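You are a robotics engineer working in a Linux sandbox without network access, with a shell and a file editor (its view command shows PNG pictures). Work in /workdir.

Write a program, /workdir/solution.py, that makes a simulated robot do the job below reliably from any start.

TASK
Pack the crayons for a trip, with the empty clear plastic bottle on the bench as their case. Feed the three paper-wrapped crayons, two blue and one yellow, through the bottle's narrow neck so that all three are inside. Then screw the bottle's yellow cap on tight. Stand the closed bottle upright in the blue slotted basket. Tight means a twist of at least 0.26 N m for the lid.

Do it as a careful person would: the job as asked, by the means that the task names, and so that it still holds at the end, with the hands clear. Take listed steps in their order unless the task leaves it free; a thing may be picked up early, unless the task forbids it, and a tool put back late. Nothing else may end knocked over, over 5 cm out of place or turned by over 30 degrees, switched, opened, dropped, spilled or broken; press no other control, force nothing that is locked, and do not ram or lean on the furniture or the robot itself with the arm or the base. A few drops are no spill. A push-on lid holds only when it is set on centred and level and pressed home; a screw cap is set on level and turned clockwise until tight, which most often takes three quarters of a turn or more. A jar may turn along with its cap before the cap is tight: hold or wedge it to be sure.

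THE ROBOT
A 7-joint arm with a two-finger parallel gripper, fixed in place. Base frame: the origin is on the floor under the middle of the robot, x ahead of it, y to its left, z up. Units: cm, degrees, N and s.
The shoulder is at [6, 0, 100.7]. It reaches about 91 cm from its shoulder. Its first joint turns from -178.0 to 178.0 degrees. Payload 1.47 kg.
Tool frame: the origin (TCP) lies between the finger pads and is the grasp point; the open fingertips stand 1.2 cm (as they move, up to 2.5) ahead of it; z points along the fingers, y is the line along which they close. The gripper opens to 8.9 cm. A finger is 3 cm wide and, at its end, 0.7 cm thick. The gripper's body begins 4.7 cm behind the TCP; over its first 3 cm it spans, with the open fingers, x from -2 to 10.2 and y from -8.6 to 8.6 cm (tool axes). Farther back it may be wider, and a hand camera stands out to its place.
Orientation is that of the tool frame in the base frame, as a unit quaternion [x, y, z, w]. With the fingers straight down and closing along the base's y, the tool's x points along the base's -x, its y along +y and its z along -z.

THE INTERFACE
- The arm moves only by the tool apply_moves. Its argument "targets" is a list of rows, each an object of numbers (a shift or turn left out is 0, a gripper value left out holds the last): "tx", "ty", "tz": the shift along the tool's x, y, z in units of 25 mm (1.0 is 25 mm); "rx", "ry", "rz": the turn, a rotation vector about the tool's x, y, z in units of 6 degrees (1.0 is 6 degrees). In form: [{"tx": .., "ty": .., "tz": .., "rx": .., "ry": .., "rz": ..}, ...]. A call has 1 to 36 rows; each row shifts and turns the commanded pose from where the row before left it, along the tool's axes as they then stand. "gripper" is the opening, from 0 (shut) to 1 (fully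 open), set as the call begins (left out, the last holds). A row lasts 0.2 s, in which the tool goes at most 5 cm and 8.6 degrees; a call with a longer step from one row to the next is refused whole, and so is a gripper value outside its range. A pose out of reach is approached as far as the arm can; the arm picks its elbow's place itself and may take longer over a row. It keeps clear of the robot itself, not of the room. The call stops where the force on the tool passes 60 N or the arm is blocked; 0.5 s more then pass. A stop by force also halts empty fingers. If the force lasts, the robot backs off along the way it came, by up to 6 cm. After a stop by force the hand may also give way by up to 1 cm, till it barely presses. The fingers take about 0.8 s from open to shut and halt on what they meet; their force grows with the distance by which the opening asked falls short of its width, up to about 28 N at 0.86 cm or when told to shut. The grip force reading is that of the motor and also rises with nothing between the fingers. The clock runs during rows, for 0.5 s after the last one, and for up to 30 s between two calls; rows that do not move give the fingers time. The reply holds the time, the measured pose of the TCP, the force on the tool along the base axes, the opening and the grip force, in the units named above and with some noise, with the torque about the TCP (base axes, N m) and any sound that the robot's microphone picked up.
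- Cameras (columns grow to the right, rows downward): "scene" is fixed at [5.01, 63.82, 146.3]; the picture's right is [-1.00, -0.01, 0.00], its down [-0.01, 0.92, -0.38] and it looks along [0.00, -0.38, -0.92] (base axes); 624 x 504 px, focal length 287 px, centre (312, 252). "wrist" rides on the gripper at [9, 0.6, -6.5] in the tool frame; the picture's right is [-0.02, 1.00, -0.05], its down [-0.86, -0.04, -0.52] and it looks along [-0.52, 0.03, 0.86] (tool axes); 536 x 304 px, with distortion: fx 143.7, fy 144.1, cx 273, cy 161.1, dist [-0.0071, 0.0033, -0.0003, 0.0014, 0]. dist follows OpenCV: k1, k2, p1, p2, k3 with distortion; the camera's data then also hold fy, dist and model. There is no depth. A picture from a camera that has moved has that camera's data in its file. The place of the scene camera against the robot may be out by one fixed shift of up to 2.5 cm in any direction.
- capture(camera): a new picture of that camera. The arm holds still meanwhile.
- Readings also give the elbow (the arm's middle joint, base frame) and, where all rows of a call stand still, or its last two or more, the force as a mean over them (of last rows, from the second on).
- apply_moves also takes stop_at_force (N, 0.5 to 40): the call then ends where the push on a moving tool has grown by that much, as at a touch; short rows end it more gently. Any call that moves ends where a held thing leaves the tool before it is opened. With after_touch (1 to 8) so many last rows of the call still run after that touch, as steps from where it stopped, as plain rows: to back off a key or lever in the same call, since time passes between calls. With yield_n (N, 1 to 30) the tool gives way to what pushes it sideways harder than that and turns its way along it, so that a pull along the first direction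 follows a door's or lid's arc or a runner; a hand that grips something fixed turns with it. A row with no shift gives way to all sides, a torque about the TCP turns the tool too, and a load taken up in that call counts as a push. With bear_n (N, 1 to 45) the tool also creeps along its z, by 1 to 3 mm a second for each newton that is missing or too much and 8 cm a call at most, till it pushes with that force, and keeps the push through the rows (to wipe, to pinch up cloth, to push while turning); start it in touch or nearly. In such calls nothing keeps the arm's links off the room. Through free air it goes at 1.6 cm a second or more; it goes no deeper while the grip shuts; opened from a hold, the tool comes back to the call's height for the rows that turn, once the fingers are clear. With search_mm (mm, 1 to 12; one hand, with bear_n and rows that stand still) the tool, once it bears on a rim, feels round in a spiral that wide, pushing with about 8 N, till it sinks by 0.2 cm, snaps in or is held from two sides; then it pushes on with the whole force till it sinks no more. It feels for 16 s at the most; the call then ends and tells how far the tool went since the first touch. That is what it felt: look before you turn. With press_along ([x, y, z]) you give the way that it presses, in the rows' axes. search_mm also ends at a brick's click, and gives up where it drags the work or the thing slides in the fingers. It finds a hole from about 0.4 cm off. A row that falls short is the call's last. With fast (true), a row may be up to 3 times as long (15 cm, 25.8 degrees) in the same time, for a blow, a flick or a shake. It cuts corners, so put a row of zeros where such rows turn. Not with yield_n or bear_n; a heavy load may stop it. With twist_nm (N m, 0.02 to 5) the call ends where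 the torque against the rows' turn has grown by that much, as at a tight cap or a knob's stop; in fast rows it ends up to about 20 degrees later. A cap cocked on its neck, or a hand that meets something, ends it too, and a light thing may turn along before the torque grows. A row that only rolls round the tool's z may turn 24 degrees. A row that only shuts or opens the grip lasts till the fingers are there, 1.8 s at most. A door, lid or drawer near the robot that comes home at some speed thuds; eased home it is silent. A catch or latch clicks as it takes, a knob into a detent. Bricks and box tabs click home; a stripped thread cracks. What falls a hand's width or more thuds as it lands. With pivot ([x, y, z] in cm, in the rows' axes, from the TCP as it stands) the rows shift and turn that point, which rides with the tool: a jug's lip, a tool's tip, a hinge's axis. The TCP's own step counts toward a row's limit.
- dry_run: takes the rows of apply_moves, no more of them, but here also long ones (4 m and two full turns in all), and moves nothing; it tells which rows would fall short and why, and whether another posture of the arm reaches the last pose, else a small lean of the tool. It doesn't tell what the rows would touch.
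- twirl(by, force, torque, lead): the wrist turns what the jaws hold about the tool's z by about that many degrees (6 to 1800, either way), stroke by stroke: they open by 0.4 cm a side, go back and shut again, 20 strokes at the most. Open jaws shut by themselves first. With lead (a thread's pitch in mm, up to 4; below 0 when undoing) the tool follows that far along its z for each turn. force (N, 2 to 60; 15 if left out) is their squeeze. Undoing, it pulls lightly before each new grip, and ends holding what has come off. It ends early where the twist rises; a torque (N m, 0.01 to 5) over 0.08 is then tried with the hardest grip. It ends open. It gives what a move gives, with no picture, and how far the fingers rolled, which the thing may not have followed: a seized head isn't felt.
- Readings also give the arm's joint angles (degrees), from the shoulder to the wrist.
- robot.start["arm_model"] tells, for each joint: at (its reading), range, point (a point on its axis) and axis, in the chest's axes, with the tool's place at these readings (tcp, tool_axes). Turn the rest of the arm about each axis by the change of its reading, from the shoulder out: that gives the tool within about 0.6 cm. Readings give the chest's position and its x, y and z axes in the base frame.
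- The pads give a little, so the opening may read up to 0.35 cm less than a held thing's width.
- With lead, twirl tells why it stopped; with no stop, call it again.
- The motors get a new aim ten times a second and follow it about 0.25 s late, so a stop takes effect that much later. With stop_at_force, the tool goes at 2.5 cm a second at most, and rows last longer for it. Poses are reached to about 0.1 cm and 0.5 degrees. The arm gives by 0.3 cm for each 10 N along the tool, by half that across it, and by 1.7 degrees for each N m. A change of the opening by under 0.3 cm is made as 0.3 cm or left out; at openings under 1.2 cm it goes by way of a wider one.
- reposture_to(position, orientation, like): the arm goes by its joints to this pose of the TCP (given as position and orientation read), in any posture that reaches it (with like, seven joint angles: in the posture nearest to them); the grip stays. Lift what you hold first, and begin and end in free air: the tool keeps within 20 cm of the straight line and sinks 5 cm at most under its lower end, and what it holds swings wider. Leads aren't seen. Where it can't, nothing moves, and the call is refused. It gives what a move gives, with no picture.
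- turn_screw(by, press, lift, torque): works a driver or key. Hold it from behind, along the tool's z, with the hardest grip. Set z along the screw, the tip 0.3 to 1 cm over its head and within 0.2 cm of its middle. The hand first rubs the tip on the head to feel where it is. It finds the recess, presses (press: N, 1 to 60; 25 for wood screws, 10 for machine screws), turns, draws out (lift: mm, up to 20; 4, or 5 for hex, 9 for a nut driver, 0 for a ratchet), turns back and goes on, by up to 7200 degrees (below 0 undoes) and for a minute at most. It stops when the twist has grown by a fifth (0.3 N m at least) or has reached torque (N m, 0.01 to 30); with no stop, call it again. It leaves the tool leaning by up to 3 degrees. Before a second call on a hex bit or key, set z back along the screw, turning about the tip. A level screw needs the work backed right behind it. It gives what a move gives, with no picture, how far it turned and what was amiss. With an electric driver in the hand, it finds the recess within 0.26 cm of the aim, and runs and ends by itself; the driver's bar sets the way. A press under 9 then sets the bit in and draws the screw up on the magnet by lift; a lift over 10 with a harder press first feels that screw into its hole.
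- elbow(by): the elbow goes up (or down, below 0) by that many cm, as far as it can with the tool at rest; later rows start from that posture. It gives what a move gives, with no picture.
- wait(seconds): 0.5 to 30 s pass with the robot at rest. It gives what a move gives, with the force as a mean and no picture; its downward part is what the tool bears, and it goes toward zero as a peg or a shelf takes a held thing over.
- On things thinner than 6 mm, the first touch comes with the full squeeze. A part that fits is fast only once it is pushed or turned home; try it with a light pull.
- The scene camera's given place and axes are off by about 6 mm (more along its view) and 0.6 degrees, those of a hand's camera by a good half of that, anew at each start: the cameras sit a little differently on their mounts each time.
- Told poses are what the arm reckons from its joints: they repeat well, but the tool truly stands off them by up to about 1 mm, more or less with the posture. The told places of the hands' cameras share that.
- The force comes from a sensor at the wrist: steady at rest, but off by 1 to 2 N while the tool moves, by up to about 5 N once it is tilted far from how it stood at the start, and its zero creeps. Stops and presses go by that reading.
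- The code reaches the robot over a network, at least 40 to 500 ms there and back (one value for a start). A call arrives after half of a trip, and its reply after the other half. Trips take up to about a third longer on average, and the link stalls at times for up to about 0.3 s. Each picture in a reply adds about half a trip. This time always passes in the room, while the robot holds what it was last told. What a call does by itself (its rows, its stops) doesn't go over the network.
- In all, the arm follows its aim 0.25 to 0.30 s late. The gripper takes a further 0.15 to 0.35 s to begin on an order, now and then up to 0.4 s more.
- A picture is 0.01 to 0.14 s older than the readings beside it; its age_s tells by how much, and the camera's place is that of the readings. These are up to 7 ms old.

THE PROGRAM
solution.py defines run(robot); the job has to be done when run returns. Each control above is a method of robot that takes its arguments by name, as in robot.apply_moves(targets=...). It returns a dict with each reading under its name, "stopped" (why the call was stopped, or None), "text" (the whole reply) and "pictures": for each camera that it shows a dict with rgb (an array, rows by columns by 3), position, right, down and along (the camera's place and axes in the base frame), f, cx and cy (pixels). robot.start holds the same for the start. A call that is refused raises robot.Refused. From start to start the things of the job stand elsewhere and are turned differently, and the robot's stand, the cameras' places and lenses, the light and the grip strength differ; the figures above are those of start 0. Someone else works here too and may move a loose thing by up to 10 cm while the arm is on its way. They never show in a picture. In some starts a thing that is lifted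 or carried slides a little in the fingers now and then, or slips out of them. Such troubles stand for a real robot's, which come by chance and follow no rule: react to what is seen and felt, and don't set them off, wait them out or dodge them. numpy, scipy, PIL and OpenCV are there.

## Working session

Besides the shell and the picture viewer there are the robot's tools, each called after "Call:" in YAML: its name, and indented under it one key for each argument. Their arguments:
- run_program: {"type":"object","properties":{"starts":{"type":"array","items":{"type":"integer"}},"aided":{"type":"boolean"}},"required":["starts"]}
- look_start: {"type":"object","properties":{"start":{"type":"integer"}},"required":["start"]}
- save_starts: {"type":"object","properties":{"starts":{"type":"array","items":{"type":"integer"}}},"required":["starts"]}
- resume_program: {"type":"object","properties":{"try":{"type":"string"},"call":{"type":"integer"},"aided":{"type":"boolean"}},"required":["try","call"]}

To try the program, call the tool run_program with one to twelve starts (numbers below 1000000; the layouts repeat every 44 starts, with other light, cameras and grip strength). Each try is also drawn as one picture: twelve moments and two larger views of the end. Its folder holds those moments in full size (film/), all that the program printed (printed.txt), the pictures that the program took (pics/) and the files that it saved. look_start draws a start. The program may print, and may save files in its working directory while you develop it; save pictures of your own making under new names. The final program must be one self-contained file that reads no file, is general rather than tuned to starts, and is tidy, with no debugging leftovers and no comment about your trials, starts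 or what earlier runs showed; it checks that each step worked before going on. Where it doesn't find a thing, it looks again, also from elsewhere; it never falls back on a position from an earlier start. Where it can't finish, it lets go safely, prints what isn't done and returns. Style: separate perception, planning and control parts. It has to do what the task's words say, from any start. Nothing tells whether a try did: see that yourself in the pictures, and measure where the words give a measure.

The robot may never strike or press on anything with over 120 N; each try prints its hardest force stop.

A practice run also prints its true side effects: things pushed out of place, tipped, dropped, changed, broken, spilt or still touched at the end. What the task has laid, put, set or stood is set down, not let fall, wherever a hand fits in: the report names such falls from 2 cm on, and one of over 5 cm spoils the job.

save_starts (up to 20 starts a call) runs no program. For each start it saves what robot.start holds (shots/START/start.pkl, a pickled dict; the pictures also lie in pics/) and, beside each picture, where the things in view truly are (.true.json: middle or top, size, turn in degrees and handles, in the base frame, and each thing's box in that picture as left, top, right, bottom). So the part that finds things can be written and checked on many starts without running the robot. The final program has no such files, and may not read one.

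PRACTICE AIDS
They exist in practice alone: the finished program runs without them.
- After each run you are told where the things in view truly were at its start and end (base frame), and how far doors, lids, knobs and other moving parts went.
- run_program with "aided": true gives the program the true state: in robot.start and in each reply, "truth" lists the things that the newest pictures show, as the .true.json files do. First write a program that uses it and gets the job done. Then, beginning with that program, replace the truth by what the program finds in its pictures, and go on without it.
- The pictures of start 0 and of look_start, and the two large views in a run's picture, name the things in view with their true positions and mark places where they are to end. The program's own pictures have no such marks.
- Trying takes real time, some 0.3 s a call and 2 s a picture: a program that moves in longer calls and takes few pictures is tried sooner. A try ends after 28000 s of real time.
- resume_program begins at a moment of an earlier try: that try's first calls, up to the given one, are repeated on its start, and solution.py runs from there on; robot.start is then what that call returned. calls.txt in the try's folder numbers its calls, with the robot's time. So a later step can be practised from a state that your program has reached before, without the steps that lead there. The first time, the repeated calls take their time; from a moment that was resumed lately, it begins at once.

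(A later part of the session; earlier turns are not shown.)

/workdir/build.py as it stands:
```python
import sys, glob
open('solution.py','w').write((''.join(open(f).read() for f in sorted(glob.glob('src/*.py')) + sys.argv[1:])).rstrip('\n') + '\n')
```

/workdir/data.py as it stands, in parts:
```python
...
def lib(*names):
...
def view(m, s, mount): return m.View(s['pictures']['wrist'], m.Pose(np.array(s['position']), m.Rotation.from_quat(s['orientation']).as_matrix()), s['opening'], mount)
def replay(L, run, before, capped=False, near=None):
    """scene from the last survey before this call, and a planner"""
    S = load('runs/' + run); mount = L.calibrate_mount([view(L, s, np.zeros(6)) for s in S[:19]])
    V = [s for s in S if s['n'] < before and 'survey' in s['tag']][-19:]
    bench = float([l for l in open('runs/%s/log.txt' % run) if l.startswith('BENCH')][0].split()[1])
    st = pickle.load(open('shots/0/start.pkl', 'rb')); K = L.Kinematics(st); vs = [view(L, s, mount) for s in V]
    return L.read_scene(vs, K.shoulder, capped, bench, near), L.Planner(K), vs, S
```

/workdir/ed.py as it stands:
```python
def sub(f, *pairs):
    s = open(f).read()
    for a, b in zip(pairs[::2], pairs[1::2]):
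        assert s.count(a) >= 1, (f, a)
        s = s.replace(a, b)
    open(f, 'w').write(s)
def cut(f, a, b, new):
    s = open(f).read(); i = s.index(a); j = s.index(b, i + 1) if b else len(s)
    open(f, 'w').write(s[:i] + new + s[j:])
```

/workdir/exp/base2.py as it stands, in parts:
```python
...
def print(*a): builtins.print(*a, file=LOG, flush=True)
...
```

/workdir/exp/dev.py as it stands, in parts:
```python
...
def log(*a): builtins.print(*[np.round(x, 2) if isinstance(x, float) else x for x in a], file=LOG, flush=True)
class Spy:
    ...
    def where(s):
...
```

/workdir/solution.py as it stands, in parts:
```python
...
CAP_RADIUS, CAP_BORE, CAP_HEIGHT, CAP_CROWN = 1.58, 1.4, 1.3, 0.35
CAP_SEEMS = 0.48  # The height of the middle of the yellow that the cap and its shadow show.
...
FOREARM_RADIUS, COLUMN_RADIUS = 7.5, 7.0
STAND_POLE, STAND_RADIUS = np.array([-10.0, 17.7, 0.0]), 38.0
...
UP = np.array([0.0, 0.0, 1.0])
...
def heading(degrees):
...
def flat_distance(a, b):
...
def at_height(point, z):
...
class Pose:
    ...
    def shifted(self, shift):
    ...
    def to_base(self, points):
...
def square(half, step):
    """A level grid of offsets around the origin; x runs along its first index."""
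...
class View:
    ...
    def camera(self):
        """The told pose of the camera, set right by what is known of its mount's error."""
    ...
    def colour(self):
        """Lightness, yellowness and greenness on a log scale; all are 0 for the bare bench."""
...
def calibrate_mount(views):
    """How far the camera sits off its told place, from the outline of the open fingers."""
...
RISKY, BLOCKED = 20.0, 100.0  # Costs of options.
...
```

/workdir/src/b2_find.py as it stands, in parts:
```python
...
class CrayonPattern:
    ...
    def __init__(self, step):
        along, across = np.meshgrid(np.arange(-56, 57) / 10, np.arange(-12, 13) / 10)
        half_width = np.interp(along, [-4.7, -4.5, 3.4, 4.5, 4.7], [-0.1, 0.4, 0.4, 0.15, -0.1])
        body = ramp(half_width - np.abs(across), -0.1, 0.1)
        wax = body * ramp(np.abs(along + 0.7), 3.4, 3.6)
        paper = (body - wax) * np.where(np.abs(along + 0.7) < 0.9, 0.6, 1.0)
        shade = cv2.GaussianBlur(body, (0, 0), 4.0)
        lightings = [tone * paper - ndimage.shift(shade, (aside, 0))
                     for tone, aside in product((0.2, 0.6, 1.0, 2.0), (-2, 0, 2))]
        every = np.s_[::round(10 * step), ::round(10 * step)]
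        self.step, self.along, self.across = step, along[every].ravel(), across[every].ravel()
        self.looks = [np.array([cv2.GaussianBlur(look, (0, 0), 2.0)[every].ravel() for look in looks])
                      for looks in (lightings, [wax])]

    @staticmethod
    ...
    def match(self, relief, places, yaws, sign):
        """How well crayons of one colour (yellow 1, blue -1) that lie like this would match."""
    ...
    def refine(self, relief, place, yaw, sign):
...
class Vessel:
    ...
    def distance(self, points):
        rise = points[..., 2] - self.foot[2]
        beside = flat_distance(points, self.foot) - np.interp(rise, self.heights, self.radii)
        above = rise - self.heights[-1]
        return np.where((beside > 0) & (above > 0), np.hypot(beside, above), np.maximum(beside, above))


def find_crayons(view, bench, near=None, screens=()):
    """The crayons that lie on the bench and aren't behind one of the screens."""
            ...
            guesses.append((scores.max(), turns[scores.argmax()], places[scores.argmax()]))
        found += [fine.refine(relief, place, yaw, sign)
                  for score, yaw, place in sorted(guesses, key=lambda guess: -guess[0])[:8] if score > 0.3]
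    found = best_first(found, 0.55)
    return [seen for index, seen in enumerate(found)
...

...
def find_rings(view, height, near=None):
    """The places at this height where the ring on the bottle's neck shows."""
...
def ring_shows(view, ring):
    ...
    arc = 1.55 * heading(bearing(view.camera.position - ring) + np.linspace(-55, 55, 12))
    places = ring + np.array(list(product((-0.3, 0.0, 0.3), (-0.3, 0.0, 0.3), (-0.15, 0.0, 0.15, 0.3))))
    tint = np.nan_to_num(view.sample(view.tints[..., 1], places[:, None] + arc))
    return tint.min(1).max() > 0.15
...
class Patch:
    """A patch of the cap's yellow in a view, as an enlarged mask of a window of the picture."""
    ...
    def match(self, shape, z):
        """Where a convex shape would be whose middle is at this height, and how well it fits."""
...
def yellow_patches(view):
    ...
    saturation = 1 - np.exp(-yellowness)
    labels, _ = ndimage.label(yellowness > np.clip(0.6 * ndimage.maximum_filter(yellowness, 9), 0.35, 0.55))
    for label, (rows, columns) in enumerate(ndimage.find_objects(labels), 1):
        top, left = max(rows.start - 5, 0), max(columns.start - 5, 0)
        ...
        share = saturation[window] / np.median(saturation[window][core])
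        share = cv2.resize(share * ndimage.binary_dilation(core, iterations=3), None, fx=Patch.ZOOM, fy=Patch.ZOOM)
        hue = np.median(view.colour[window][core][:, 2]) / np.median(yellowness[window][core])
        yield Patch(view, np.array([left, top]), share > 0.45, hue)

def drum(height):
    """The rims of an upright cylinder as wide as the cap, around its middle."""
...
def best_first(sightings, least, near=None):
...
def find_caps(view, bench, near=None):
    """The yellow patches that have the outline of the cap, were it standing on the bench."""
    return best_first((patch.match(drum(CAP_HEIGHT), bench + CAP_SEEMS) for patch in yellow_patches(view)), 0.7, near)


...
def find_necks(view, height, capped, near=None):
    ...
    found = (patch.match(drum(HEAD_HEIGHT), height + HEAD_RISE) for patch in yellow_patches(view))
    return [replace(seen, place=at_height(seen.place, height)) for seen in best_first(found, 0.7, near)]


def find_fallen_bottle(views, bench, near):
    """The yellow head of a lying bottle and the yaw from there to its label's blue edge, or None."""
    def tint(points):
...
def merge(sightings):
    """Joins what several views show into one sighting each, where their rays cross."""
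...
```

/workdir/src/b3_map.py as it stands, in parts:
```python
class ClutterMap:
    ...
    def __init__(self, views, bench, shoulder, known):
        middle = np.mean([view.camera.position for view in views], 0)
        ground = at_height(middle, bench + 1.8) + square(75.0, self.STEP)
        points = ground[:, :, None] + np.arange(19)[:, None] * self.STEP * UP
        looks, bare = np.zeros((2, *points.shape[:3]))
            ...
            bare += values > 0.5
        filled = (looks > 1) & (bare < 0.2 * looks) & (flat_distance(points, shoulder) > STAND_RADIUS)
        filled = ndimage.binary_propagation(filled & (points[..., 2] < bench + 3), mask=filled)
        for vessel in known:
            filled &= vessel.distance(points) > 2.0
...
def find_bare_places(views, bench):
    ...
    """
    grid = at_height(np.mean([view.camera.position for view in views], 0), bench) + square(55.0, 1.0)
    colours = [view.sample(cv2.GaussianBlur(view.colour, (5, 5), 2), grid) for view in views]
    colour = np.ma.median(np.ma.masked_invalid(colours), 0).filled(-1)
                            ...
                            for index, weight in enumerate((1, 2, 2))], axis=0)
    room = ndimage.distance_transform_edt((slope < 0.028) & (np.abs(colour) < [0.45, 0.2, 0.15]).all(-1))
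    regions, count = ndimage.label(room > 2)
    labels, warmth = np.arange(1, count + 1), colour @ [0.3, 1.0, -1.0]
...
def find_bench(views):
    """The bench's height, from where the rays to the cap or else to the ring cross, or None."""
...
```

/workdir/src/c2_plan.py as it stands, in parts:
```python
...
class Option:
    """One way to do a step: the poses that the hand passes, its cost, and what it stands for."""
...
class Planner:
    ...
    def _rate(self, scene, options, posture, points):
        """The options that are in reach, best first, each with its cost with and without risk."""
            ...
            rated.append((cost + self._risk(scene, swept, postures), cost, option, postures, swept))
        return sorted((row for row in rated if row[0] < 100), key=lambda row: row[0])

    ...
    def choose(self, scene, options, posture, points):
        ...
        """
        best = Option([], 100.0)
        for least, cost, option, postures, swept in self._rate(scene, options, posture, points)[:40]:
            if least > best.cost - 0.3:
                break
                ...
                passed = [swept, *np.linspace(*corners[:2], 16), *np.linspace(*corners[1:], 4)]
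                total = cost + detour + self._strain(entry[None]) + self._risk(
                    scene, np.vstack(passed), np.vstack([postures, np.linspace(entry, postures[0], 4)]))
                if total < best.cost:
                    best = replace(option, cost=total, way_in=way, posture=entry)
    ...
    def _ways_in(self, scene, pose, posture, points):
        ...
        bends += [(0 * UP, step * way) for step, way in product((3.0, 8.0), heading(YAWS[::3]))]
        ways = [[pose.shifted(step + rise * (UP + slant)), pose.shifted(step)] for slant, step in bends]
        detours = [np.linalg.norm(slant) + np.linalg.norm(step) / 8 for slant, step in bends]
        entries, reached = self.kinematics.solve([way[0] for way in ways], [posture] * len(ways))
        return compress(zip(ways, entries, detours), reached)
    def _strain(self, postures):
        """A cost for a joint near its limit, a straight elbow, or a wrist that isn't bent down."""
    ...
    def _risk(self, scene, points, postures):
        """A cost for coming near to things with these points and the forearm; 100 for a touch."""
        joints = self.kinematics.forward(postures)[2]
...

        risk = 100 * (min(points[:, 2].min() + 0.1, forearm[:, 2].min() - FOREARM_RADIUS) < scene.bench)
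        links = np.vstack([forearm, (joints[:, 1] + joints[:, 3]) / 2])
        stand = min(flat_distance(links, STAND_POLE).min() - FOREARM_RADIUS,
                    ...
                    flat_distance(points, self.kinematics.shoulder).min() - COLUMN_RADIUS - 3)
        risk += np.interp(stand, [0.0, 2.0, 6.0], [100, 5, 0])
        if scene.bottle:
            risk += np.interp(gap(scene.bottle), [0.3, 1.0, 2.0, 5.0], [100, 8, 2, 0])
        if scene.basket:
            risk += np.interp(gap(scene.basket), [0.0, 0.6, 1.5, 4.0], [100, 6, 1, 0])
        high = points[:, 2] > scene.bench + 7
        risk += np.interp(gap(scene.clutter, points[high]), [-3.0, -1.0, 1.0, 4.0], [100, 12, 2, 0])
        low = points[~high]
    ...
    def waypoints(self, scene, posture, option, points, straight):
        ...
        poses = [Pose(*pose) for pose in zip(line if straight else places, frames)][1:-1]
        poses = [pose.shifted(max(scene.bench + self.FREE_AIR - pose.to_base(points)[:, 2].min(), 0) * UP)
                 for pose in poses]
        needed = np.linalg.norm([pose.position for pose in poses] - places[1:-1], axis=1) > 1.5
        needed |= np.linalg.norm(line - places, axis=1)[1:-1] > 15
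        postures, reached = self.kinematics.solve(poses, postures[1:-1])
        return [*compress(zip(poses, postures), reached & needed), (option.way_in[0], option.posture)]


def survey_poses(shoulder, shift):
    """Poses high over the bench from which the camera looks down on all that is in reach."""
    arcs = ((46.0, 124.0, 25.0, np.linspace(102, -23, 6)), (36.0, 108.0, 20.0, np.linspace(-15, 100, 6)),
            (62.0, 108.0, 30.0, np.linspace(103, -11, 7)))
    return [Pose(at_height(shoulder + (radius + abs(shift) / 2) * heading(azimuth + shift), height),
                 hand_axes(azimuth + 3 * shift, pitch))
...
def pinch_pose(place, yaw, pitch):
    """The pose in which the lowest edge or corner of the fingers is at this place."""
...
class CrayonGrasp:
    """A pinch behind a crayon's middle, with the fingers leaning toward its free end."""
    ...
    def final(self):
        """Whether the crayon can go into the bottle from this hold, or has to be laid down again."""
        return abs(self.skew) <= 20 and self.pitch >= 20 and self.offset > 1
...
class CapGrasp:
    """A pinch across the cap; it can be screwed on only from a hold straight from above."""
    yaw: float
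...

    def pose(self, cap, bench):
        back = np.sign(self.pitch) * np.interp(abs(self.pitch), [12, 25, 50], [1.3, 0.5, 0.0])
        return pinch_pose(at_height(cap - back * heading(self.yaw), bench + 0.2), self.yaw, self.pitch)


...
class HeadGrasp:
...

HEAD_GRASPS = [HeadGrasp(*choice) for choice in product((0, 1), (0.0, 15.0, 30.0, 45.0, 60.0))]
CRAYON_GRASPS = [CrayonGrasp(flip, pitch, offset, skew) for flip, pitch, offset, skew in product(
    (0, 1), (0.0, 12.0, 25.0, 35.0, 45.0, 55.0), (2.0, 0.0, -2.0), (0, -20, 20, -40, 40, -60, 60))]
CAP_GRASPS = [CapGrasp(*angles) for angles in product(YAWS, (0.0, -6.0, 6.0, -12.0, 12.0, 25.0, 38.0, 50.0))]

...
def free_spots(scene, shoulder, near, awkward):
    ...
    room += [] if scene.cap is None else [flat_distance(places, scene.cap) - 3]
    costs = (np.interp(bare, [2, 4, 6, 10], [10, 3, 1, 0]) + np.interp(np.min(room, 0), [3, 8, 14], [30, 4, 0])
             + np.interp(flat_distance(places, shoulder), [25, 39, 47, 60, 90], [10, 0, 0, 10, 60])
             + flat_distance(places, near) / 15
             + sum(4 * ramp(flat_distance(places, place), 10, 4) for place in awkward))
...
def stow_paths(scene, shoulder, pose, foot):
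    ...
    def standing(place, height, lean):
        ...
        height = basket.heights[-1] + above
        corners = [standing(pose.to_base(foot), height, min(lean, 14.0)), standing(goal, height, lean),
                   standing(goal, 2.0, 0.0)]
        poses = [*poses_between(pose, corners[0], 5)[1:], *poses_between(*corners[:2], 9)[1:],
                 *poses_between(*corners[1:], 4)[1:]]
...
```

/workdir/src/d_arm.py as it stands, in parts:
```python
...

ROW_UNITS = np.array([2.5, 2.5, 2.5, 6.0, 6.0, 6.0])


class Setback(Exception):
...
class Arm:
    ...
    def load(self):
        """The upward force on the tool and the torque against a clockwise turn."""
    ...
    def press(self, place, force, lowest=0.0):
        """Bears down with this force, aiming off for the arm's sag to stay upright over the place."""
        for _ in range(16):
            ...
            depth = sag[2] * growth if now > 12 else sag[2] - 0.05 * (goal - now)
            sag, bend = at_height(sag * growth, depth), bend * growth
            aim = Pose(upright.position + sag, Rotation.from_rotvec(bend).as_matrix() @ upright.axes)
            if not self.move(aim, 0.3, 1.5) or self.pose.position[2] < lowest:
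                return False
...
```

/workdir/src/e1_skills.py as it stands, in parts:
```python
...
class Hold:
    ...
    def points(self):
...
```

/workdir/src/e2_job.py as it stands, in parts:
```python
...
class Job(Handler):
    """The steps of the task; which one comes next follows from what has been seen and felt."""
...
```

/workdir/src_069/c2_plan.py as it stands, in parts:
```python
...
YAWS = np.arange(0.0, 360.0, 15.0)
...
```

```bash
cd /workdir && python3 - <<'E'
from ed import *
sub('src/b2_find.py',
'''        self.looks = [np.array([cv2.GaussianBlur(look, (0, 0), 2.0)[every].ravel() for look in looks])
                      for looks in (lightings, [wax])]
''','''        self.looks = [np.array([cv2.GaussianBlur(look, (0, 0), 2.0)[every].ravel()
                                for look in looks]) for looks in (lightings, [wax])]
''',
'''        return np.where((beside > 0) & (above > 0), np.hypot(beside, above), np.maximum(beside, above))
''','''        return np.where((beside > 0) & (above > 0), np.hypot(beside, above),
                        np.maximum(beside, above))
''',
'''        found += [fine.refine(relief, place, yaw, sign)
                  for score, yaw, place in sorted(guesses, key=lambda guess: -guess[0])[:8] if score > 0.3]
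''','''        guesses.sort(key=lambda guess: -guess[0])
        found += [fine.refine(relief, place, yaw, sign)
                  for score, yaw, place in guesses[:8] if score > 0.3]
''',
'''    places = ring + np.array(list(product((-0.3, 0.0, 0.3), (-0.3, 0.0, 0.3), (-0.15, 0.0, 0.15, 0.3))))
''','''    places = ring + list(product((-0.3, 0.0, 0.3), (-0.3, 0.0, 0.3), (-0.15, 0.0, 0.15, 0.3)))
''',
'''    labels, _ = ndimage.label(yellowness > np.clip(0.6 * ndimage.maximum_filter(yellowness, 9), 0.35, 0.55))
''','''    least = np.clip(0.6 * ndimage.maximum_filter(yellowness, 9), 0.35, 0.55)
    labels, _ = ndimage.label(yellowness > least)
''',
'''        share = cv2.resize(share * ndimage.binary_dilation(core, iterations=3), None, fx=Patch.ZOOM, fy=Patch.ZOOM)
''','''        share = cv2.resize(share * ndimage.binary_dilation(core, iterations=3), None,
                           fx=Patch.ZOOM, fy=Patch.ZOOM)
''',
'''    return best_first((patch.match(drum(CAP_HEIGHT), bench + CAP_SEEMS) for patch in yellow_patches(view)), 0.7, near)
''','''    found = (patch.match(drum(CAP_HEIGHT), bench + CAP_SEEMS) for patch in yellow_patches(view))
    return best_first(found, 0.7, near)
''',
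'''    return [replace(seen, place=at_height(seen.place, height)) for seen in best_first(found, 0.7, near)]
''','''    return [replace(seen, place=at_height(seen.place, height))
            for seen in best_first(found, 0.7, near)]
''',
'''"""The yellow head of a lying bottle and the yaw from there to its label's blue edge, or None."""''',
'''"""A lying bottle's yellow head and the yaw from there to its label's blue edge, or None."""''')
sub('src/b3_map.py',
'''        filled = (looks > 1) & (bare < 0.2 * looks) & (flat_distance(points, shoulder) > STAND_RADIUS)
''','''        filled = (looks > 1) & (bare < 0.2 * looks)
        filled &= flat_distance(points, shoulder) > STAND_RADIUS
''',
'''    grid = at_height(np.mean([view.camera.position for view in views], 0), bench) + square(55.0, 1.0)
''','''    middle = np.mean([view.camera.position for view in views], 0)
    grid = at_height(middle, bench) + square(55.0, 1.0)
''',
'''    room = ndimage.distance_transform_edt((slope < 0.028) & (np.abs(colour) < [0.45, 0.2, 0.15]).all(-1))
''','''    plain = (slope < 0.028) & (np.abs(colour) < [0.45, 0.2, 0.15]).all(-1)
    room = ndimage.distance_transform_edt(plain)
''')
sub('src/c2_plan.py',
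'''        best = Option([], 100.0)
        for least, cost, option, postures, swept in self._rate(scene, options, posture, points)[:40]:
''','''        best, rated = Option([], BLOCKED), self._rate(scene, options, posture, points)
        for least, cost, option, postures, swept in rated[:40]:
''',
'if row[0] < 100)','if row[0] < BLOCKED)',
'''                total = cost + detour + self._strain(entry[None]) + self._risk(
                    scene, np.vstack(passed), np.vstack([postures, np.linspace(entry, postures[0], 4)]))
''','''                taken = [postures, np.linspace(entry, postures[0], 4)]
                total = (cost + detour + self._strain(entry[None])
                         + self._risk(scene, np.vstack(passed), np.vstack(taken)))
''',
'''        ways = [[pose.shifted(step + rise * (UP + slant)), pose.shifted(step)] for slant, step in bends]
''','''        ways = [[pose.shifted(step + rise * (UP + slant)), pose.shifted(step)]
                for slant, step in bends]
''',
'''with these points and the forearm; 100 for a touch."""''','''with these points and the forearm."""''',
'''        risk = 100 * (min(points[:, 2].min() + 0.1, forearm[:, 2].min() - FOREARM_RADIUS) < scene.bench)
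''','''        lowest = min(points[:, 2].min() + 0.1, forearm[:, 2].min() - FOREARM_RADIUS)
        risk = BLOCKED if lowest < scene.bench else 0.0
''',
'[100, 5, 0]','[BLOCKED, 5, 0]','[100, 8, 2, 0]','[BLOCKED, 8, 2, 0]','[100, 6, 1, 0]','[BLOCKED, 6, 1, 0]',
'[-3.0, -1.0, 1.0, 4.0], [100, 12, 2, 0]','[-3, -1, 1, 4], [BLOCKED, 12, 2, 0]',
'''        poses = [pose.shifted(max(scene.bench + self.FREE_AIR - pose.to_base(points)[:, 2].min(), 0) * UP)
                 for pose in poses]
''','''        dips = [scene.bench + self.FREE_AIR - pose.to_base(points)[:, 2].min() for pose in poses]
        poses = [pose.shifted(max(dip, 0) * UP) for pose, dip in zip(poses, dips)]
''',
'''        return [*compress(zip(poses, postures), reached & needed), (option.way_in[0], option.posture)]
''','''        stops = compress(zip(poses, postures), reached & needed)
        return [*stops, (option.way_in[0], option.posture)]
''',
'''    arcs = ((46.0, 124.0, 25.0, np.linspace(102, -23, 6)), (36.0, 108.0, 20.0, np.linspace(-15, 100, 6)),
''','''    arcs = ((46.0, 124.0, 25.0, np.linspace(102, -23, 6)),
            (36.0, 108.0, 20.0, np.linspace(-15, 100, 6)),
''',
'''"""Whether the crayon can go into the bottle from this hold, or has to be laid down again."""''','''"""Whether the crayon can go into the bottle from this hold."""''',
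'''        return pinch_pose(at_height(cap - back * heading(self.yaw), bench + 0.2), self.yaw, self.pitch)
''','''        place = at_height(cap - back * heading(self.yaw), level + 0.2)
        return pinch_pose(place, self.yaw, self.pitch)
''',
'def pose(self, cap, bench):','def pose(self, cap, level):',
'''    """A pinch across the cap; it can be screwed on only from a hold straight from above."""''',
'''    """A pinch across the cap or the neck; the cap can be screwed on only from straight above."""''',
'''CAP_GRASPS = [CapGrasp(*angles) for angles in product(YAWS, (0.0, -6.0, 6.0, -12.0, 12.0, 25.0, 38.0, 50.0))]''',
'''CAP_GRASPS = [CapGrasp(*choice) for choice in product(YAWS, (0, -6, 6, -12, 12, 25, 38, 50))]''',
'''CRAYON_GRASPS = [CrayonGrasp(flip, pitch, offset, skew) for flip, pitch, offset, skew in product(
    (0, 1), (0.0, 12.0, 25.0, 35.0, 45.0, 55.0), (2.0''','''CRAYON_GRASPS = [CrayonGrasp(*choice) for choice in product(
    (0, 1), (0, 12, 25, 35, 45, 55), (2.0''',
'(0.0, 15.0, 30.0, 45.0, 60.0)','(0, 15, 30, 45, 60)',
'''    costs = (np.interp(bare, [2, 4, 6, 10], [10, 3, 1, 0]) + np.interp(np.min(room, 0), [3, 8, 14], [30, 4, 0])
''','''    costs = (np.interp(bare, [2, 4, 6, 10], [10, 3, 1, 0])
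             + np.interp(np.min(room, 0), [3, 8, 14], [30, 4, 0])
''',
'''        corners = [standing(pose.to_base(foot), height, min(lean, 14.0)), standing(goal, height, lean),
                   standing(goal, 2.0, 0.0)]
''','''        corners = [standing(pose.to_base(foot), height, min(lean, 14.0)),
                   standing(goal, height, lean), standing(goal, 2.0, 0.0)]
''')
sub('src/d_arm.py',
'''"""Bears down with this force, aiming off for the arm's sag to stay upright over the place."""''','''"""Bears down with this force, aiming off for the sag to stay upright over the place."""''',
'''            aim = Pose(upright.position + sag, Rotation.from_rotvec(bend).as_matrix() @ upright.axes)
''','''            aim = Pose(upright.position + sag, bend @ upright.axes)
''',
'''            sag, bend = at_height(sag * growth, depth), bend * growth
''','''            sag = at_height(sag * growth, depth)
            bend = Rotation.from_rotvec(bend * growth).as_matrix()
''')
E
cat > exp/hooks.py <<'E'

def _wrap(cls, name, after):
    f = getattr(cls, name)
    def attempt(self, *a, **k):
        r = f(self, *a, **k); after(self, r, *a); return r
    setattr(cls, name, attempt)
def _caller(): return [f.function for f in inspect.stack(0) if f.function not in ('attempt', '<lambda>', '_caller')][:2]
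_wrap(Handler, 'choose', lambda s, r, *a: log('PLAN', _caller(), r and (r.label if hasattr(r.label, 'cost') else ''), r and float(r.cost)))
_wrap(Handler, 'survey', lambda s, r: log('SCENE', s.scene.bench, s.scene.basket and s.scene.basket.foot[:2], 'ring', s.scene.ring, 'cap', s.scene.cap, [(*c.place[:2].round(1).tolist(), round(c.yaw), c.colour[0], round(float(c.score), 2)) for c in s.scene.crayons[:4]]))
_wrap(Handler, 'sight_bottle', lambda s, r: log('RING' if r else 'NOTE bottle moved', s.scene.ring))
_wrap(Handler, 'pick_fallen_bottle', lambda s, r: log('NOTE fallen'))
_wrap(Job, 'turn_cap_over', lambda s, r: log('NOTE upturned', r))
_wrap(Job, 'feel_bench', lambda s, r: log('BENCH', s.scene.bench))
_wrap(Job, 'bear_and_turn', lambda s, r, *a: log('TIGHT', s.twists[-1]))
_wrap(Job, 'do', lambda s, r: log('END', s.unpacked, s.capped, s.twist, s.stowed, s.setbacks))
_rec = Job.recover
def attempt(self):
    log('SETBACK', sys.exc_info()[1], '|', self.arm.reading['stopped']); self.arm.look(); _rec(self)
Job.recover = attempt
import sys
E
python3 build.py; awk 'length>100' solution.py | wc -l; wc -l solution.py
cat > lint.py <<'E'
import ast, re, builtins, symtable
src=open('solution.py').read(); tree=ast.parse(src)
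names=set()
for n in ast.walk(tree):
    if isinstance(n,(ast.FunctionDef,ast.ClassDef)): names.add(n.name)
top=symtable.symtable(src,'s','exec'); G={s.get_name() for s in top.get_symbols() if s.is_assigned() or s.is_imported() or s.is_namespace()}
for n in sorted(names|G):
    if len(re.findall(r'\b%s\b'%re.escape(n),src))<2 and n not in('run',): print('unused',n)
def walk(t):
    for s in t.get_symbols():
        if s.is_global() and s.get_name() not in G and not hasattr(builtins,s.get_name()): print('undefined',t.get_name(),s.get_name())
        if t.get_type()=='function' and s.is_local() and not s.is_referenced() and s.get_name() not in('_','self','.0') and not any(s.get_name() in [x.get_name() for x in c.get_symbols()] for c in t.get_children()): print('unused local',t.get_name(),s.get_name())
    for c in t.get_children(): walk(c)
walk(top)
attrs={n.attr for n in ast.walk(tree) if isinstance(n,ast.Attribute) and isinstance(n.value,ast.Name) and n.value.id in('self','arm','scene','hold','option','grasp','view') and isinstance(n.ctx,ast.Load)}
stored={n.attr for n in ast.walk(tree) if isinstance(n,ast.Attribute) and isinstance(n.ctx,ast.Store)}|names|{n.id for n in ast.walk(tree) if isinstance(n,ast.Name) and isinstance(n.ctx,ast.Store)}
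print('unknown attrs',attrs-stored)
E
python3 lint.py
sed -i 's/L.read_scene(vs, K.shoulder, capped, bench, near)/L.read_scene(vs, bench, K.shoulder, capped, near)/' data.py
cat > tmp/tb.py <<'E'
import sys; sys.path.insert(0,'.')
from data import *
L=lib(); out=[]
for run in sorted(glob.glob('runs/069_*')+glob.glob('runs/060_*')):
    S=load(run); mount=L.calibrate_mount([view(L,s,np.zeros(6)) for s in S[:19]]); vs=[view(L,s,mount) for s in S[:19]]
    b=float([l for l in open(run+'/log.txt') if l.startswith('BENCH')][0].split()[1])
    r=L.merge(seen for v in vs for seen in L.find_rings(v,76+L.RING_HEIGHT))
    out.append('%.2f/%.2f(%.2f,%s)'%(L.find_bench(vs)-b, r[0].place[2]-L.RING_HEIGHT-b, r[0].score, '%.2f'%r[1].score if len(r)>1 else ''))
print(' '.join(out))
E
python3 tmp/tb.py
```

```text
0
1931 solution.py
unused local calibrate_mount misfit
unused local __init__ levels
unused local __init__ paper
unused local __init__ shade
unused local find_crayons fine
unused local drum height
unused local tint points
unused local cover guess
unused local cover masks
unused local surface_points spacing
unused local _rate points
unused local _ways_in rise
unused local waypoints scene
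unused local waypoints points
unused local survey_poses shoulder
unused local survey_poses shift
unused local neck_grasps shoulder
unused local neck_grasps inward
unused local feeding_poses mouth
unused local feeding_poses yaw
unused local cap_rolls cap
unused local cap_rolls bench
unused local cap_rolls yaw
unused local resting_options foot
unused local resting_options axes
unused local poses_between twist
unused local approach target
undefined approach MOST_BOTTLE_MOVES
undefined next_step MOST_BOTTLE_MOVES
unknown attrs set()
-0.06/0.10(0.83,) 0.00/0.02(0.83,) 0.00/0.08(0.84,) -0.10/0.01(0.82,) 0.10/0.07(0.85,) 0.14/0.18(0.84,) 0.06/0.06(0.86,) 0.36/0.06(0.81,) 0.03/-0.02(0.77,) -0.09/0.02(0.83,) 0.04/0.09(0.79,) -0.27/0.01(0.81,) 0.29/0.01(0.82,) 0.14/0.14(0.86,0.46) 0.09/0.11(0.81,0.45) 0.07/0.17(0.83,0.45) -0.13/-0.17(0.80,) 0.01/0.06(0.80,) 0.21/0.10(0.83,) 0.02/0.10(0.86,) -0.08/0.09(0.86,) -0.05/0.06(0.80,)
```

```bash
cd /workdir && python3 - <<'E'
from ed import *
sub('src/d_arm.py','''6.0, 6.0, 6.0])
''','''6.0, 6.0, 6.0])
MOST_BOTTLE_MOVES = 3
''')
E
sed -i "/unused local/d" lint.py; python3 build.py; python3 lint.py
```

```text
unknown attrs set()
```

Call:
run_program:
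  starts: [5016,5017,5018,5019,5020,5021,5022,5023,5024,5025,5026,5027]

```text
start 5016: the program ran to its end; ended at 494 s after 282 calls; force stops 0; side effects: none; picture: runs/070_start5016/film.png
truly, at the start (base frame, cm): crayon middle [16.7, 66.3, 76.3], turned 179.0 degrees; bottle top [31.7, 35.3, 76.3], turned -170.0 degrees; crayon middle [7.4, 58.5, 76.3], turned -131.0 degrees; crayon middle [21.2, 41.7, 76.3], turned 116.0 degrees; water bottle middle [31.7, 35.3, 86.6], turned -170.0 degrees; waste basket middle [55.1, 45.0, 86.5], turned 50.0 degrees; lid middle [41.7, 39.6, 76.6], turned 31.0 degrees
truly, at the end (base frame, cm): crayon middle [55.3, 44.1, 81.2], turned -110.0 degrees; bottle top [55.2, 45.3, 76.7], turned -14.0 degrees; crayon middle [54.9, 45.3, 80.8], turned -110.0 degrees; crayon middle [54.0, 45.0, 80.9], turned 111.0 degrees; water bottle middle [55.2, 45.3, 87.0], turned -14.0 degrees; blue waste basket top [55.1, 45.0, 76.3], turned 50.0 degrees; lid middle [55.2, 45.3, 97.3], turned 19.0 degrees; waste basket middle [55.1, 45.0, 86.5], turned 50.0 degrees; paper ball middle [48.3, 60.6, 78.1], turned 22.0 degrees; paper ball middle [73.4, 38.8, 78.1], turned 9.0 degrees; orange peel middle [75.5, 50.7, 76.5], turned 128.0 degrees; paper ball middle [68.2, 64.0, 78.4], turned 46.0 degrees; kitchen roll middle [83.7, 62.6, 88.3], turned 79.0 degrees; orange peel middle [49.4, 71.6, 76.6], turned 37.0 degrees; paper cup middle [60.2, 76.5, 81.5], turned 66.0 degrees
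truly, parts that move: light switch rocker turns from -7 (shut) to 7 (open) degrees: 7 at the start, 7 to 7 on the way, 7 at the end
Done; the cap took a twist of at least 0.38 N m.

start 5017: the program ran to its end; ended at 435 s after 252 calls; force stops 0; side effects: none; picture: runs/070_start5017/film.png
truly, at the start (base frame, cm): crayon middle [16.5, 40.0, 75.7], turned 126.0 degrees; bottle top [38.1, 34.0, 75.7], turned 140.0 degrees; crayon middle [4.9, 55.4, 75.7], turned -87.0 degrees; crayon middle [39.2, 46.1, 75.7], turned 13.0 degrees; water bottle middle [38.1, 34.0, 86.0], turned 140.0 degrees
truly, at the end (base frame, cm): crayon middle [59.7, 40.7, 80.3], turned 137.0 degrees; bottle top [59.2, 39.9, 76.1], turned 80.0 degrees; crayon middle [58.9, 38.5, 80.7], turned -98.0 degrees; crayon middle [58.9, 40.4, 80.0], turned 34.0 degrees; water bottle middle [59.2, 39.9, 86.4], turned 80.0 degrees; blue waste basket top [59.0, 39.6, 75.7], turned 51.0 degrees; lid middle [59.2, 39.9, 96.7], turned -39.0 degrees; waste basket middle [59.0, 39.6, 85.9], turned 51.0 degrees; paper ball middle [43.3, 53.0, 77.5], turned 11.0 degrees; orange peel middle [76.6, 41.0, 75.9], turned -164.0 degrees; orange peel middle [58.9, 61.5, 76.0], turned 70.0 degrees
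truly, parts that move: light switch rocker turns from -7 (shut) to 7 (open) degrees: 7 at the start, 7 to 7 on the way, 7 at the end
Done; the cap took a twist of at least 0.46 N m.

start 5018: the program ran to its end; ended at 531 s after 286 calls; force stops 0; side effects: none; picture: runs/070_start5018/film.png
truly, at the start (base frame, cm): crayon middle [16.4, 60.7, 76.9], turned 114.0 degrees; bottle top [30.4, 42.4, 76.9], turned -90.0 degrees; crayon middle [6.0, 73.8, 76.9], turned -74.0 degrees; crayon middle [48.4, 72.0, 76.9], turned 121.0 degrees; water bottle middle [30.4, 42.4, 87.1], turned -90.0 degrees; blue waste basket top [60.3, 35.4, 76.8], turned 55.0 degrees
truly, at the end (base frame, cm): crayon middle [60.0, 35.5, 81.1], turned -81.0 degrees; crayon middle [60.8, 35.5, 81.3], turned -102.0 degrees; crayon middle [60.4, 36.3, 81.1], turned -172.0 degrees; water bottle middle [60.6, 35.7, 87.5], turned 54.0 degrees; blue waste basket top [60.3, 35.4, 76.8], turned 55.0 degrees; lid middle [60.6, 35.7, 97.9], turned 119.0 degrees; waste basket middle [60.3, 35.4, 87.0], turned 55.0 degrees; paper ball middle [52.1, 48.9, 78.7], turned -63.0 degrees; paper ball middle [72.5, 21.3, 78.6], turned 19.0 degrees; paper ball middle [71.1, 52.7, 78.8], turned -36.0 degrees; orange peel middle [78.8, 28.2, 77.1], turned 170.0 degrees; kitchen roll middle [91.7, 46.9, 88.8], turned 82.0 degrees; orange peel middle [56.5, 60.2, 77.1], turned 104.0 degrees; paper cup middle [63.4, 68.0, 82.1], turned 1.0 degrees
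Trying again: the bottle isn't where it was.
Done; the cap took a twist of at least 0.38 N m.

start 5019: the program ran to its end; ended at 450 s after 260 calls; force stops 0; side effects: none; picture: runs/070_start5019/film.png
truly, at the start (base frame, cm): crayon middle [25.6, 52.7, 77.4], turned 2.0 degrees; bottle top [36.9, 24.8, 77.4], turned 95.0 degrees; crayon middle [9.2, 64.7, 77.4], turned -11.0 degrees; crayon middle [29.4, 41.6, 77.4], turned 18.0 degrees; water bottle middle [36.9, 24.8, 87.6], turned 95.0 degrees; blue waste basket top [62.5, 29.0, 77.4], turned 41.0 degrees
truly, at the end (base frame, cm): crayon middle [63.1, 28.5, 81.6], turned 6.0 degrees; bottle top [62.9, 28.9, 77.8], turned -33.0 degrees; crayon middle [61.5, 29.1, 82.3], turned -178.0 degrees; crayon middle [63.8, 28.9, 81.7], turned 82.0 degrees; water bottle middle [62.9, 28.9, 88.0], turned -33.0 degrees; blue waste basket top [62.5, 29.0, 77.4], turned 41.0 degrees; lid middle [62.9, 28.9, 98.4], turned -72.0 degrees; waste basket middle [62.5, 29.0, 87.5], turned 41.0 degrees; paper ball middle [50.9, 42.1, 79.3], turned -9.0 degrees; paper ball middle [79.1, 19.5, 79.0], turned 19.0 degrees; orange peel middle [84.1, 31.0, 77.6], turned 155.0 degrees; kitchen roll middle [93.1, 42.2, 87.9], turned 49.0 degrees
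Done; the cap took a twist of at least 0.38 N m.

start 5020: the program ran to its end; ended at 642 s after 366 calls; force stops 0; side effects: none; picture: runs/070_start5020/film.png
truly, at the start (base frame, cm): crayon middle [19.4, 36.9, 76.7], turned 147.0 degrees; bottle top [29.5, 52.4, 76.7], turned 93.0 degrees; crayon middle [17.0, 52.8, 76.7], turned 41.0 degrees; crayon middle [6.9, 66.6, 76.7], turned 31.0 degrees; water bottle middle [29.5, 52.4, 86.9], turned 93.0 degrees; waste basket middle [54.7, 41.0, 86.8], turned 52.0 degrees; lid middle [39.0, 45.0, 76.9], turned 3.0 degrees
truly, at the end (base frame, cm): crayon middle [54.8, 40.1, 81.2], turned -28.0 degrees; bottle top [55.1, 40.8, 77.1], turned -85.0 degrees; crayon middle [55.4, 41.1, 80.9], turned -41.0 degrees; crayon middle [55.7, 40.3, 81.0], turned -127.0 degrees; water bottle middle [55.1, 40.8, 87.3], turned -85.0 degrees; lid middle [55.1, 40.8, 97.7], turned 0.0 degrees; waste basket middle [54.7, 41.0, 86.8], turned 52.0 degrees; paper ball middle [70.1, 31.6, 78.2], turned 67.0 degrees; paper ball middle [44.5, 58.1, 78.4], turned 7.0 degrees; kitchen roll middle [83.9, 56.3, 88.6], turned 10.0 degrees; orange peel middle [75.4, 46.2, 76.9], turned 149.0 degrees
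Trying again: a crayon isn't where it was.
Trying again: the cap slipped.
Done; the cap took a twist of at least 0.38 N m.

start 5021: the program ran to its end; ended at 510 s after 257 calls; force stops 0; side effects: none; picture: runs/070_start5021/film.png
truly, at the start (base frame, cm): crayon middle [39.6, 13.9, 76.8], turned -60.0 degrees; bottle top [37.7, 2.1, 76.8], turned -95.0 degrees; crayon middle [47.4, 50.8, 76.8], turned 66.0 degrees; crayon middle [52.3, 28.7, 76.8], turned -97.0 degrees; water bottle middle [37.7, 2.1, 87.1], turned -95.0 degrees
truly, at the end (base frame, cm): crayon middle [67.9, -12.6, 81.1], turned 24.0 degrees; bottle top [67.5, -12.1, 77.2], turned -140.0 degrees; water bottle middle [67.5, -12.1, 87.5], turned -140.0 degrees; lid middle [67.5, -12.1, 97.8], turned -147.0 degrees; waste basket middle [67.3, -11.7, 87.0], turned -9.0 degrees; paper ball middle [61.6, 2.6, 78.6], turned -112.0 degrees; orange peel middle [79.1, -21.8, 77.1], turned 170.0 degrees; paper ball middle [74.6, -29.4, 78.5], turned -53.0 degrees
Done; the cap took a twist of at least 0.46 N m.

start 5022: the program ran to its end; ended at 506 s after 319 calls; force stops 0; side effects: none; picture: runs/070_start5022/film.png
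truly, at the start (base frame, cm): crayon middle [48.5, 19.7, 76.9], turned -115.0 degrees; bottle top [61.4, 28.3, 76.9], turned 118.0 degrees; crayon middle [48.3, 52.7, 76.9], turned 165.0 degrees; crayon middle [50.4, 40.2, 76.9], turned -31.0 degrees; water bottle middle [61.4, 28.3, 87.2], turned 118.0 degrees; blue waste basket top [72.2, -12.6, 76.9], turned -11.0 degrees
truly, at the end (base frame, cm): crayon middle [72.0, -12.1, 81.4], turned 51.0 degrees; bottle top [72.3, -12.5, 77.3], turned 3.0 degrees; crayon middle [71.9, -13.1, 81.6], turned -162.0 degrees; crayon middle [71.3, -11.6, 81.5], turned -137.0 degrees; water bottle middle [72.3, -12.5, 87.6], turned 3.0 degrees; lid middle [72.3, -12.5, 97.9], turned 94.0 degrees; waste basket middle [72.2, -12.6, 87.1], turned -11.0 degrees; paper ball middle [79.0, -28.0, 78.7], turned 6.0 degrees; paper ball middle [79.1, 6.6, 78.8], turned -82.0 degrees; paper ball middle [93.0, -10.6, 78.9], turned -35.0 degrees; orange peel middle [88.0, -24.0, 77.1], turned 127.0 degrees; orange peel middle [88.8, 5.6, 77.3], turned -14.0 degrees; kitchen roll middle [102.8, -22.4, 87.9], turned 12.0 degrees; paper cup middle [99.1, -1.8, 82.5], turned -42.0 degrees; lid middle [105.9, -12.0, 88.1], turned 83.0 degrees; juice box middle [105.9, -12.0, 82.4], turned 83.0 degrees
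Done; the cap took a twist of at least 0.33 N m.

start 5023: the program ran to its end; ended at 432 s after 256 calls; force stops 0; side effects: none; picture: runs/070_start5023/film.png
truly, at the start (base frame, cm): crayon middle [32.3, 32.7, 75.8], turned 42.0 degrees; bottle top [29.7, 55.6, 75.8], turned 130.0 degrees; crayon middle [19.4, 47.2, 75.8], turned -144.0 degrees; crayon middle [0.4, 61.7, 75.8], turned -159.0 degrees; water bottle middle [29.7, 55.6, 86.1], turned 130.0 degrees; lid middle [33.9, 41.7, 76.1], turned 74.0 degrees
truly, at the end (base frame, cm): crayon middle [53.5, 41.9, 80.2], turned 162.0 degrees; bottle top [53.2, 40.8, 76.2], turned 86.0 degrees; crayon middle [54.4, 39.2, 80.7], turned -132.0 degrees; water bottle middle [53.2, 40.8, 86.5], turned 86.0 degrees; lid middle [53.2, 40.8, 96.8], turned -165.0 degrees; waste basket middle [53.1, 40.6, 85.9], turned 33.0 degrees
Done; the cap took a twist of at least 0.46 N m.

start 5024: the program ran to its end; ended at 537 s after 301 calls; force stops 0; side effects: none; picture: runs/070_start5024/film.png
truly, at the start (base frame, cm): crayon middle [37.4, 61.0, 75.5], turned 144.0 degrees; bottle top [40.1, 18.7, 75.5], turned -78.0 degrees; crayon middle [37.3, 36.2, 75.5], turned 133.0 degrees; crayon middle [57.1, 33.3, 75.5], turned 76.0 degrees; water bottle middle [40.1, 18.7, 85.7], turned -78.0 degrees; blue waste basket top [65.1, -5.0, 75.5], turned 1.0 degrees
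truly, at the end (base frame, cm): crayon middle [65.1, -4.4, 79.7], turned -164.0 degrees; bottle top [65.4, -4.9, 75.9], turned -148.0 degrees; crayon middle [65.5, -5.1, 79.9], turned 17.0 degrees; crayon middle [66.4, -5.6, 80.3], turned 156.0 degrees; water bottle middle [65.4, -4.9, 86.1], turned -148.0 degrees; blue waste basket top [65.1, -5.0, 75.5], turned 1.0 degrees; lid middle [65.4, -4.9, 96.5], turned 124.0 degrees; waste basket middle [65.1, -5.0, 85.6], turned 1.0 degrees
Trying again: the fingers missed the crayon.
Done; the cap took a twist of at least 0.46 N m.

start 5025: the program ran to its end; ended at 488 s after 267 calls; force stops 0; side effects: none; picture: runs/070_start5025/film.png
truly, at the start (base frame, cm): crayon middle [19.8, 33.7, 75.8], turned 57.0 degrees; bottle top [33.2, 41.0, 75.8], turned 166.0 degrees; crayon middle [16.8, 56.4, 75.8], turned -33.0 degrees; crayon middle [31.3, 32.5, 75.8], turned 128.0 degrees; water bottle middle [33.2, 41.0, 86.1], turned 166.0 degrees; waste basket middle [54.4, 28.8, 85.9], turned 29.0 degrees; lid middle [38.7, 28.5, 76.1], turned 30.0 degrees
truly, at the end (base frame, cm): crayon middle [54.4, 28.8, 80.0], turned 172.0 degrees; bottle top [54.4, 28.7, 76.2], turned -6.0 degrees; crayon middle [54.5, 29.6, 80.1], turned 5.0 degrees; crayon middle [54.3, 27.9, 80.2], turned 175.0 degrees; water bottle middle [54.4, 28.7, 86.5], turned -6.0 degrees; lid middle [54.4, 28.7, 96.8], turned -30.0 degrees; waste basket middle [54.4, 28.8, 85.9], turned 29.0 degrees
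Done; the cap took a twist of at least 0.46 N m.

start 5026: the program ran to its end; ended at 590 s after 363 calls; force stops 1, the hardest at 64 N; side effects: none; picture: runs/070_start5026/film.png
truly, at the start (base frame, cm): crayon middle [14.8, 48.0, 75.5], turned -4.0 degrees; bottle top [20.4, 58.4, 75.5], turned -129.0 degrees; crayon middle [6.8, 68.1, 75.5], turned 159.0 degrees; crayon middle [28.1, 47.9, 75.5], turned -30.0 degrees; water bottle middle [20.4, 58.4, 85.7], turned -129.0 degrees; blue waste basket top [57.0, 32.7, 75.5], turned 54.0 degrees
truly, at the end (base frame, cm): crayon middle [56.8, 33.1, 79.8], turned -136.0 degrees; bottle top [57.2, 32.9, 75.9], turned 125.0 degrees; crayon middle [57.8, 32.9, 80.1], turned -46.0 degrees; water bottle middle [57.2, 32.9, 86.1], turned 125.0 degrees; blue waste basket top [57.0, 32.7, 75.5], turned 54.0 degrees; lid middle [57.2, 32.9, 96.5], turned 93.0 degrees; waste basket middle [57.0, 32.7, 85.6], turned 54.0 degrees; paper ball middle [70.7, 26.5, 77.3], turned 60.0 degrees; paper ball middle [47.4, 47.6, 77.2], turned -5.0 degrees
Trying again: the crayon slipped.
Done; the cap took a twist of at least 0.46 N m.

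start 5027: the program ran to its end; ended at 578 s after 272 calls; force stops 0; side effects: none; picture: runs/070_start5027/film.png
truly, at the start (base frame, cm): crayon middle [21.8, 32.9, 75.8], turned -97.0 degrees; bottle top [34.9, 48.8, 75.8], turned 55.0 degrees; crayon middle [19.8, 61.3, 75.8], turned -174.0 degrees; crayon middle [28.7, 37.0, 75.8], turned -147.0 degrees; water bottle middle [34.9, 48.8, 86.1], turned 55.0 degrees; waste basket middle [55.5, 31.1, 85.9], turned 24.0 degrees; lid middle [40.1, 31.1, 76.1], turned 14.0 degrees
truly, at the end (base frame, cm): crayon middle [55.1, 32.1, 80.6], turned 120.0 degrees; bottle top [55.6, 31.2, 76.2], turned -33.0 degrees; crayon middle [55.8, 31.3, 80.2], turned 58.0 degrees; water bottle middle [55.6, 31.3, 86.5], turned -33.0 degrees; lid middle [55.6, 31.3, 96.8], turned 87.0 degrees; waste basket middle [55.5, 31.1, 85.9], turned 24.0 degrees
Done; the cap took a twist of at least 0.46 N m.
```

```bash
cd /workdir && cp solution.py solution_070.py && rm -rf src_070 && cp -r src src_070; ls runs/070_start5021 runs/070_start5021/film; ls runs/070_start5021/pics | wc -l; ls runs/070_start5021/pics | tail -8; grep -n "twist_nm" runs/070_start5022/calls.txt | cut -c1-260 | tail -12
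```

```text
runs/070_start5021:
calls.txt
film
film.png
pics
printed.txt
solution.py

runs/070_start5021/film:
00_0s.png
01_22s.png
02_39s.png
03_77s.png
04_103s.png
05_139s.png
06_176s.png
07_223s.png
08_281s.png
09_356s.png
10_418s.png
11_510s.png
116
276_wrist.json
276_wrist.png
285_wrist.json
285_wrist.png
296_wrist.json
296_wrist.png
297_wrist.json
297_wrist.png
```

View /workdir/runs/070_start5021/film.png

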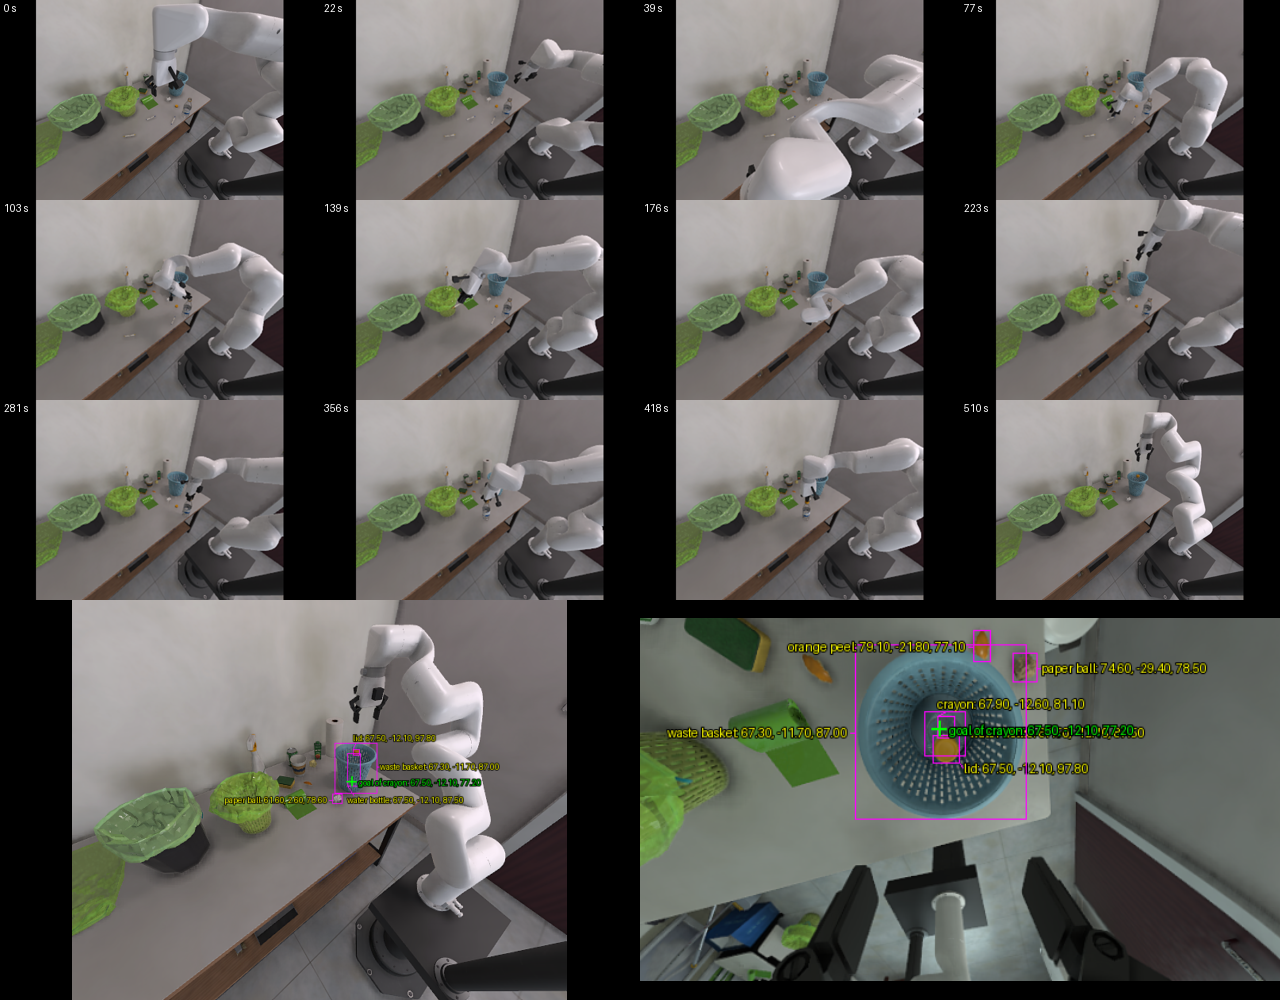

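```bash
cd /workdir; cat runs/070_start5021/pics/276_wrist.json | head -c 400; echo; sed -n '215,222p' runs/070_start5022/calls.txt | cut -c1-200; cat > feeds.py <<'E'
import sys, glob, json, cv2, numpy as np
rows=[]
for run in sys.argv[1:]:
    run=glob.glob('runs/*_start'+run)[-1] if run.isdigit() else 'runs/'+run
    ims=[]
    for f in sorted(glob.glob(run+'/pics/*_wrist.json')):
        c=json.load(open(f))
        if c['along'][2]>-0.45:
            im=cv2.imread(f[:-4]+'png')[120:304,200:346]; ims.append(cv2.resize(im,None,fx=1.2,fy=1.2))
    n=len(ims); ims=(ims[-3:]+[ims[0]*0]*3)[:3]; r=np.hstack(ims+[ims[0][:,:8]*0])
    cv2.putText(r,run[-4:]+' n=%d'%n,(2,16),0,0.6,(0,0,255),2); rows.append(r)
while len(rows)%2: rows.append(rows[0]*0)
cv2.imwrite('tmp/m.png',np.vstack([np.hstack(rows[i:i+2]) for i in range(0,len(rows),2)]))
E
python3 feeds.py 5021 5023 5026 5027
```

```text
{"position": [53.75, 21.64, 111.29], "right": [0.4049, -0.9124, 0.0598], "down": [-0.8171, -0.3317, 0.4716], "along": [-0.4105, -0.2398, -0.8798], "f": 163.9, "cx": 262.1, "cy": 157.8, "fy": 163.6, "dist": [0.0542, -0.0162, -0.0007, 0.0001, 0], "model": "radial", "age_s": 0.043}
215 337.9 s wait
216 343.9 s apply_moves
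217 344.7 s apply_moves
218 345.8 s wait
219 351.4 s apply_moves
220 352.2 s apply_moves
221 353.3 s wait
222 356.5 s apply_moves
```

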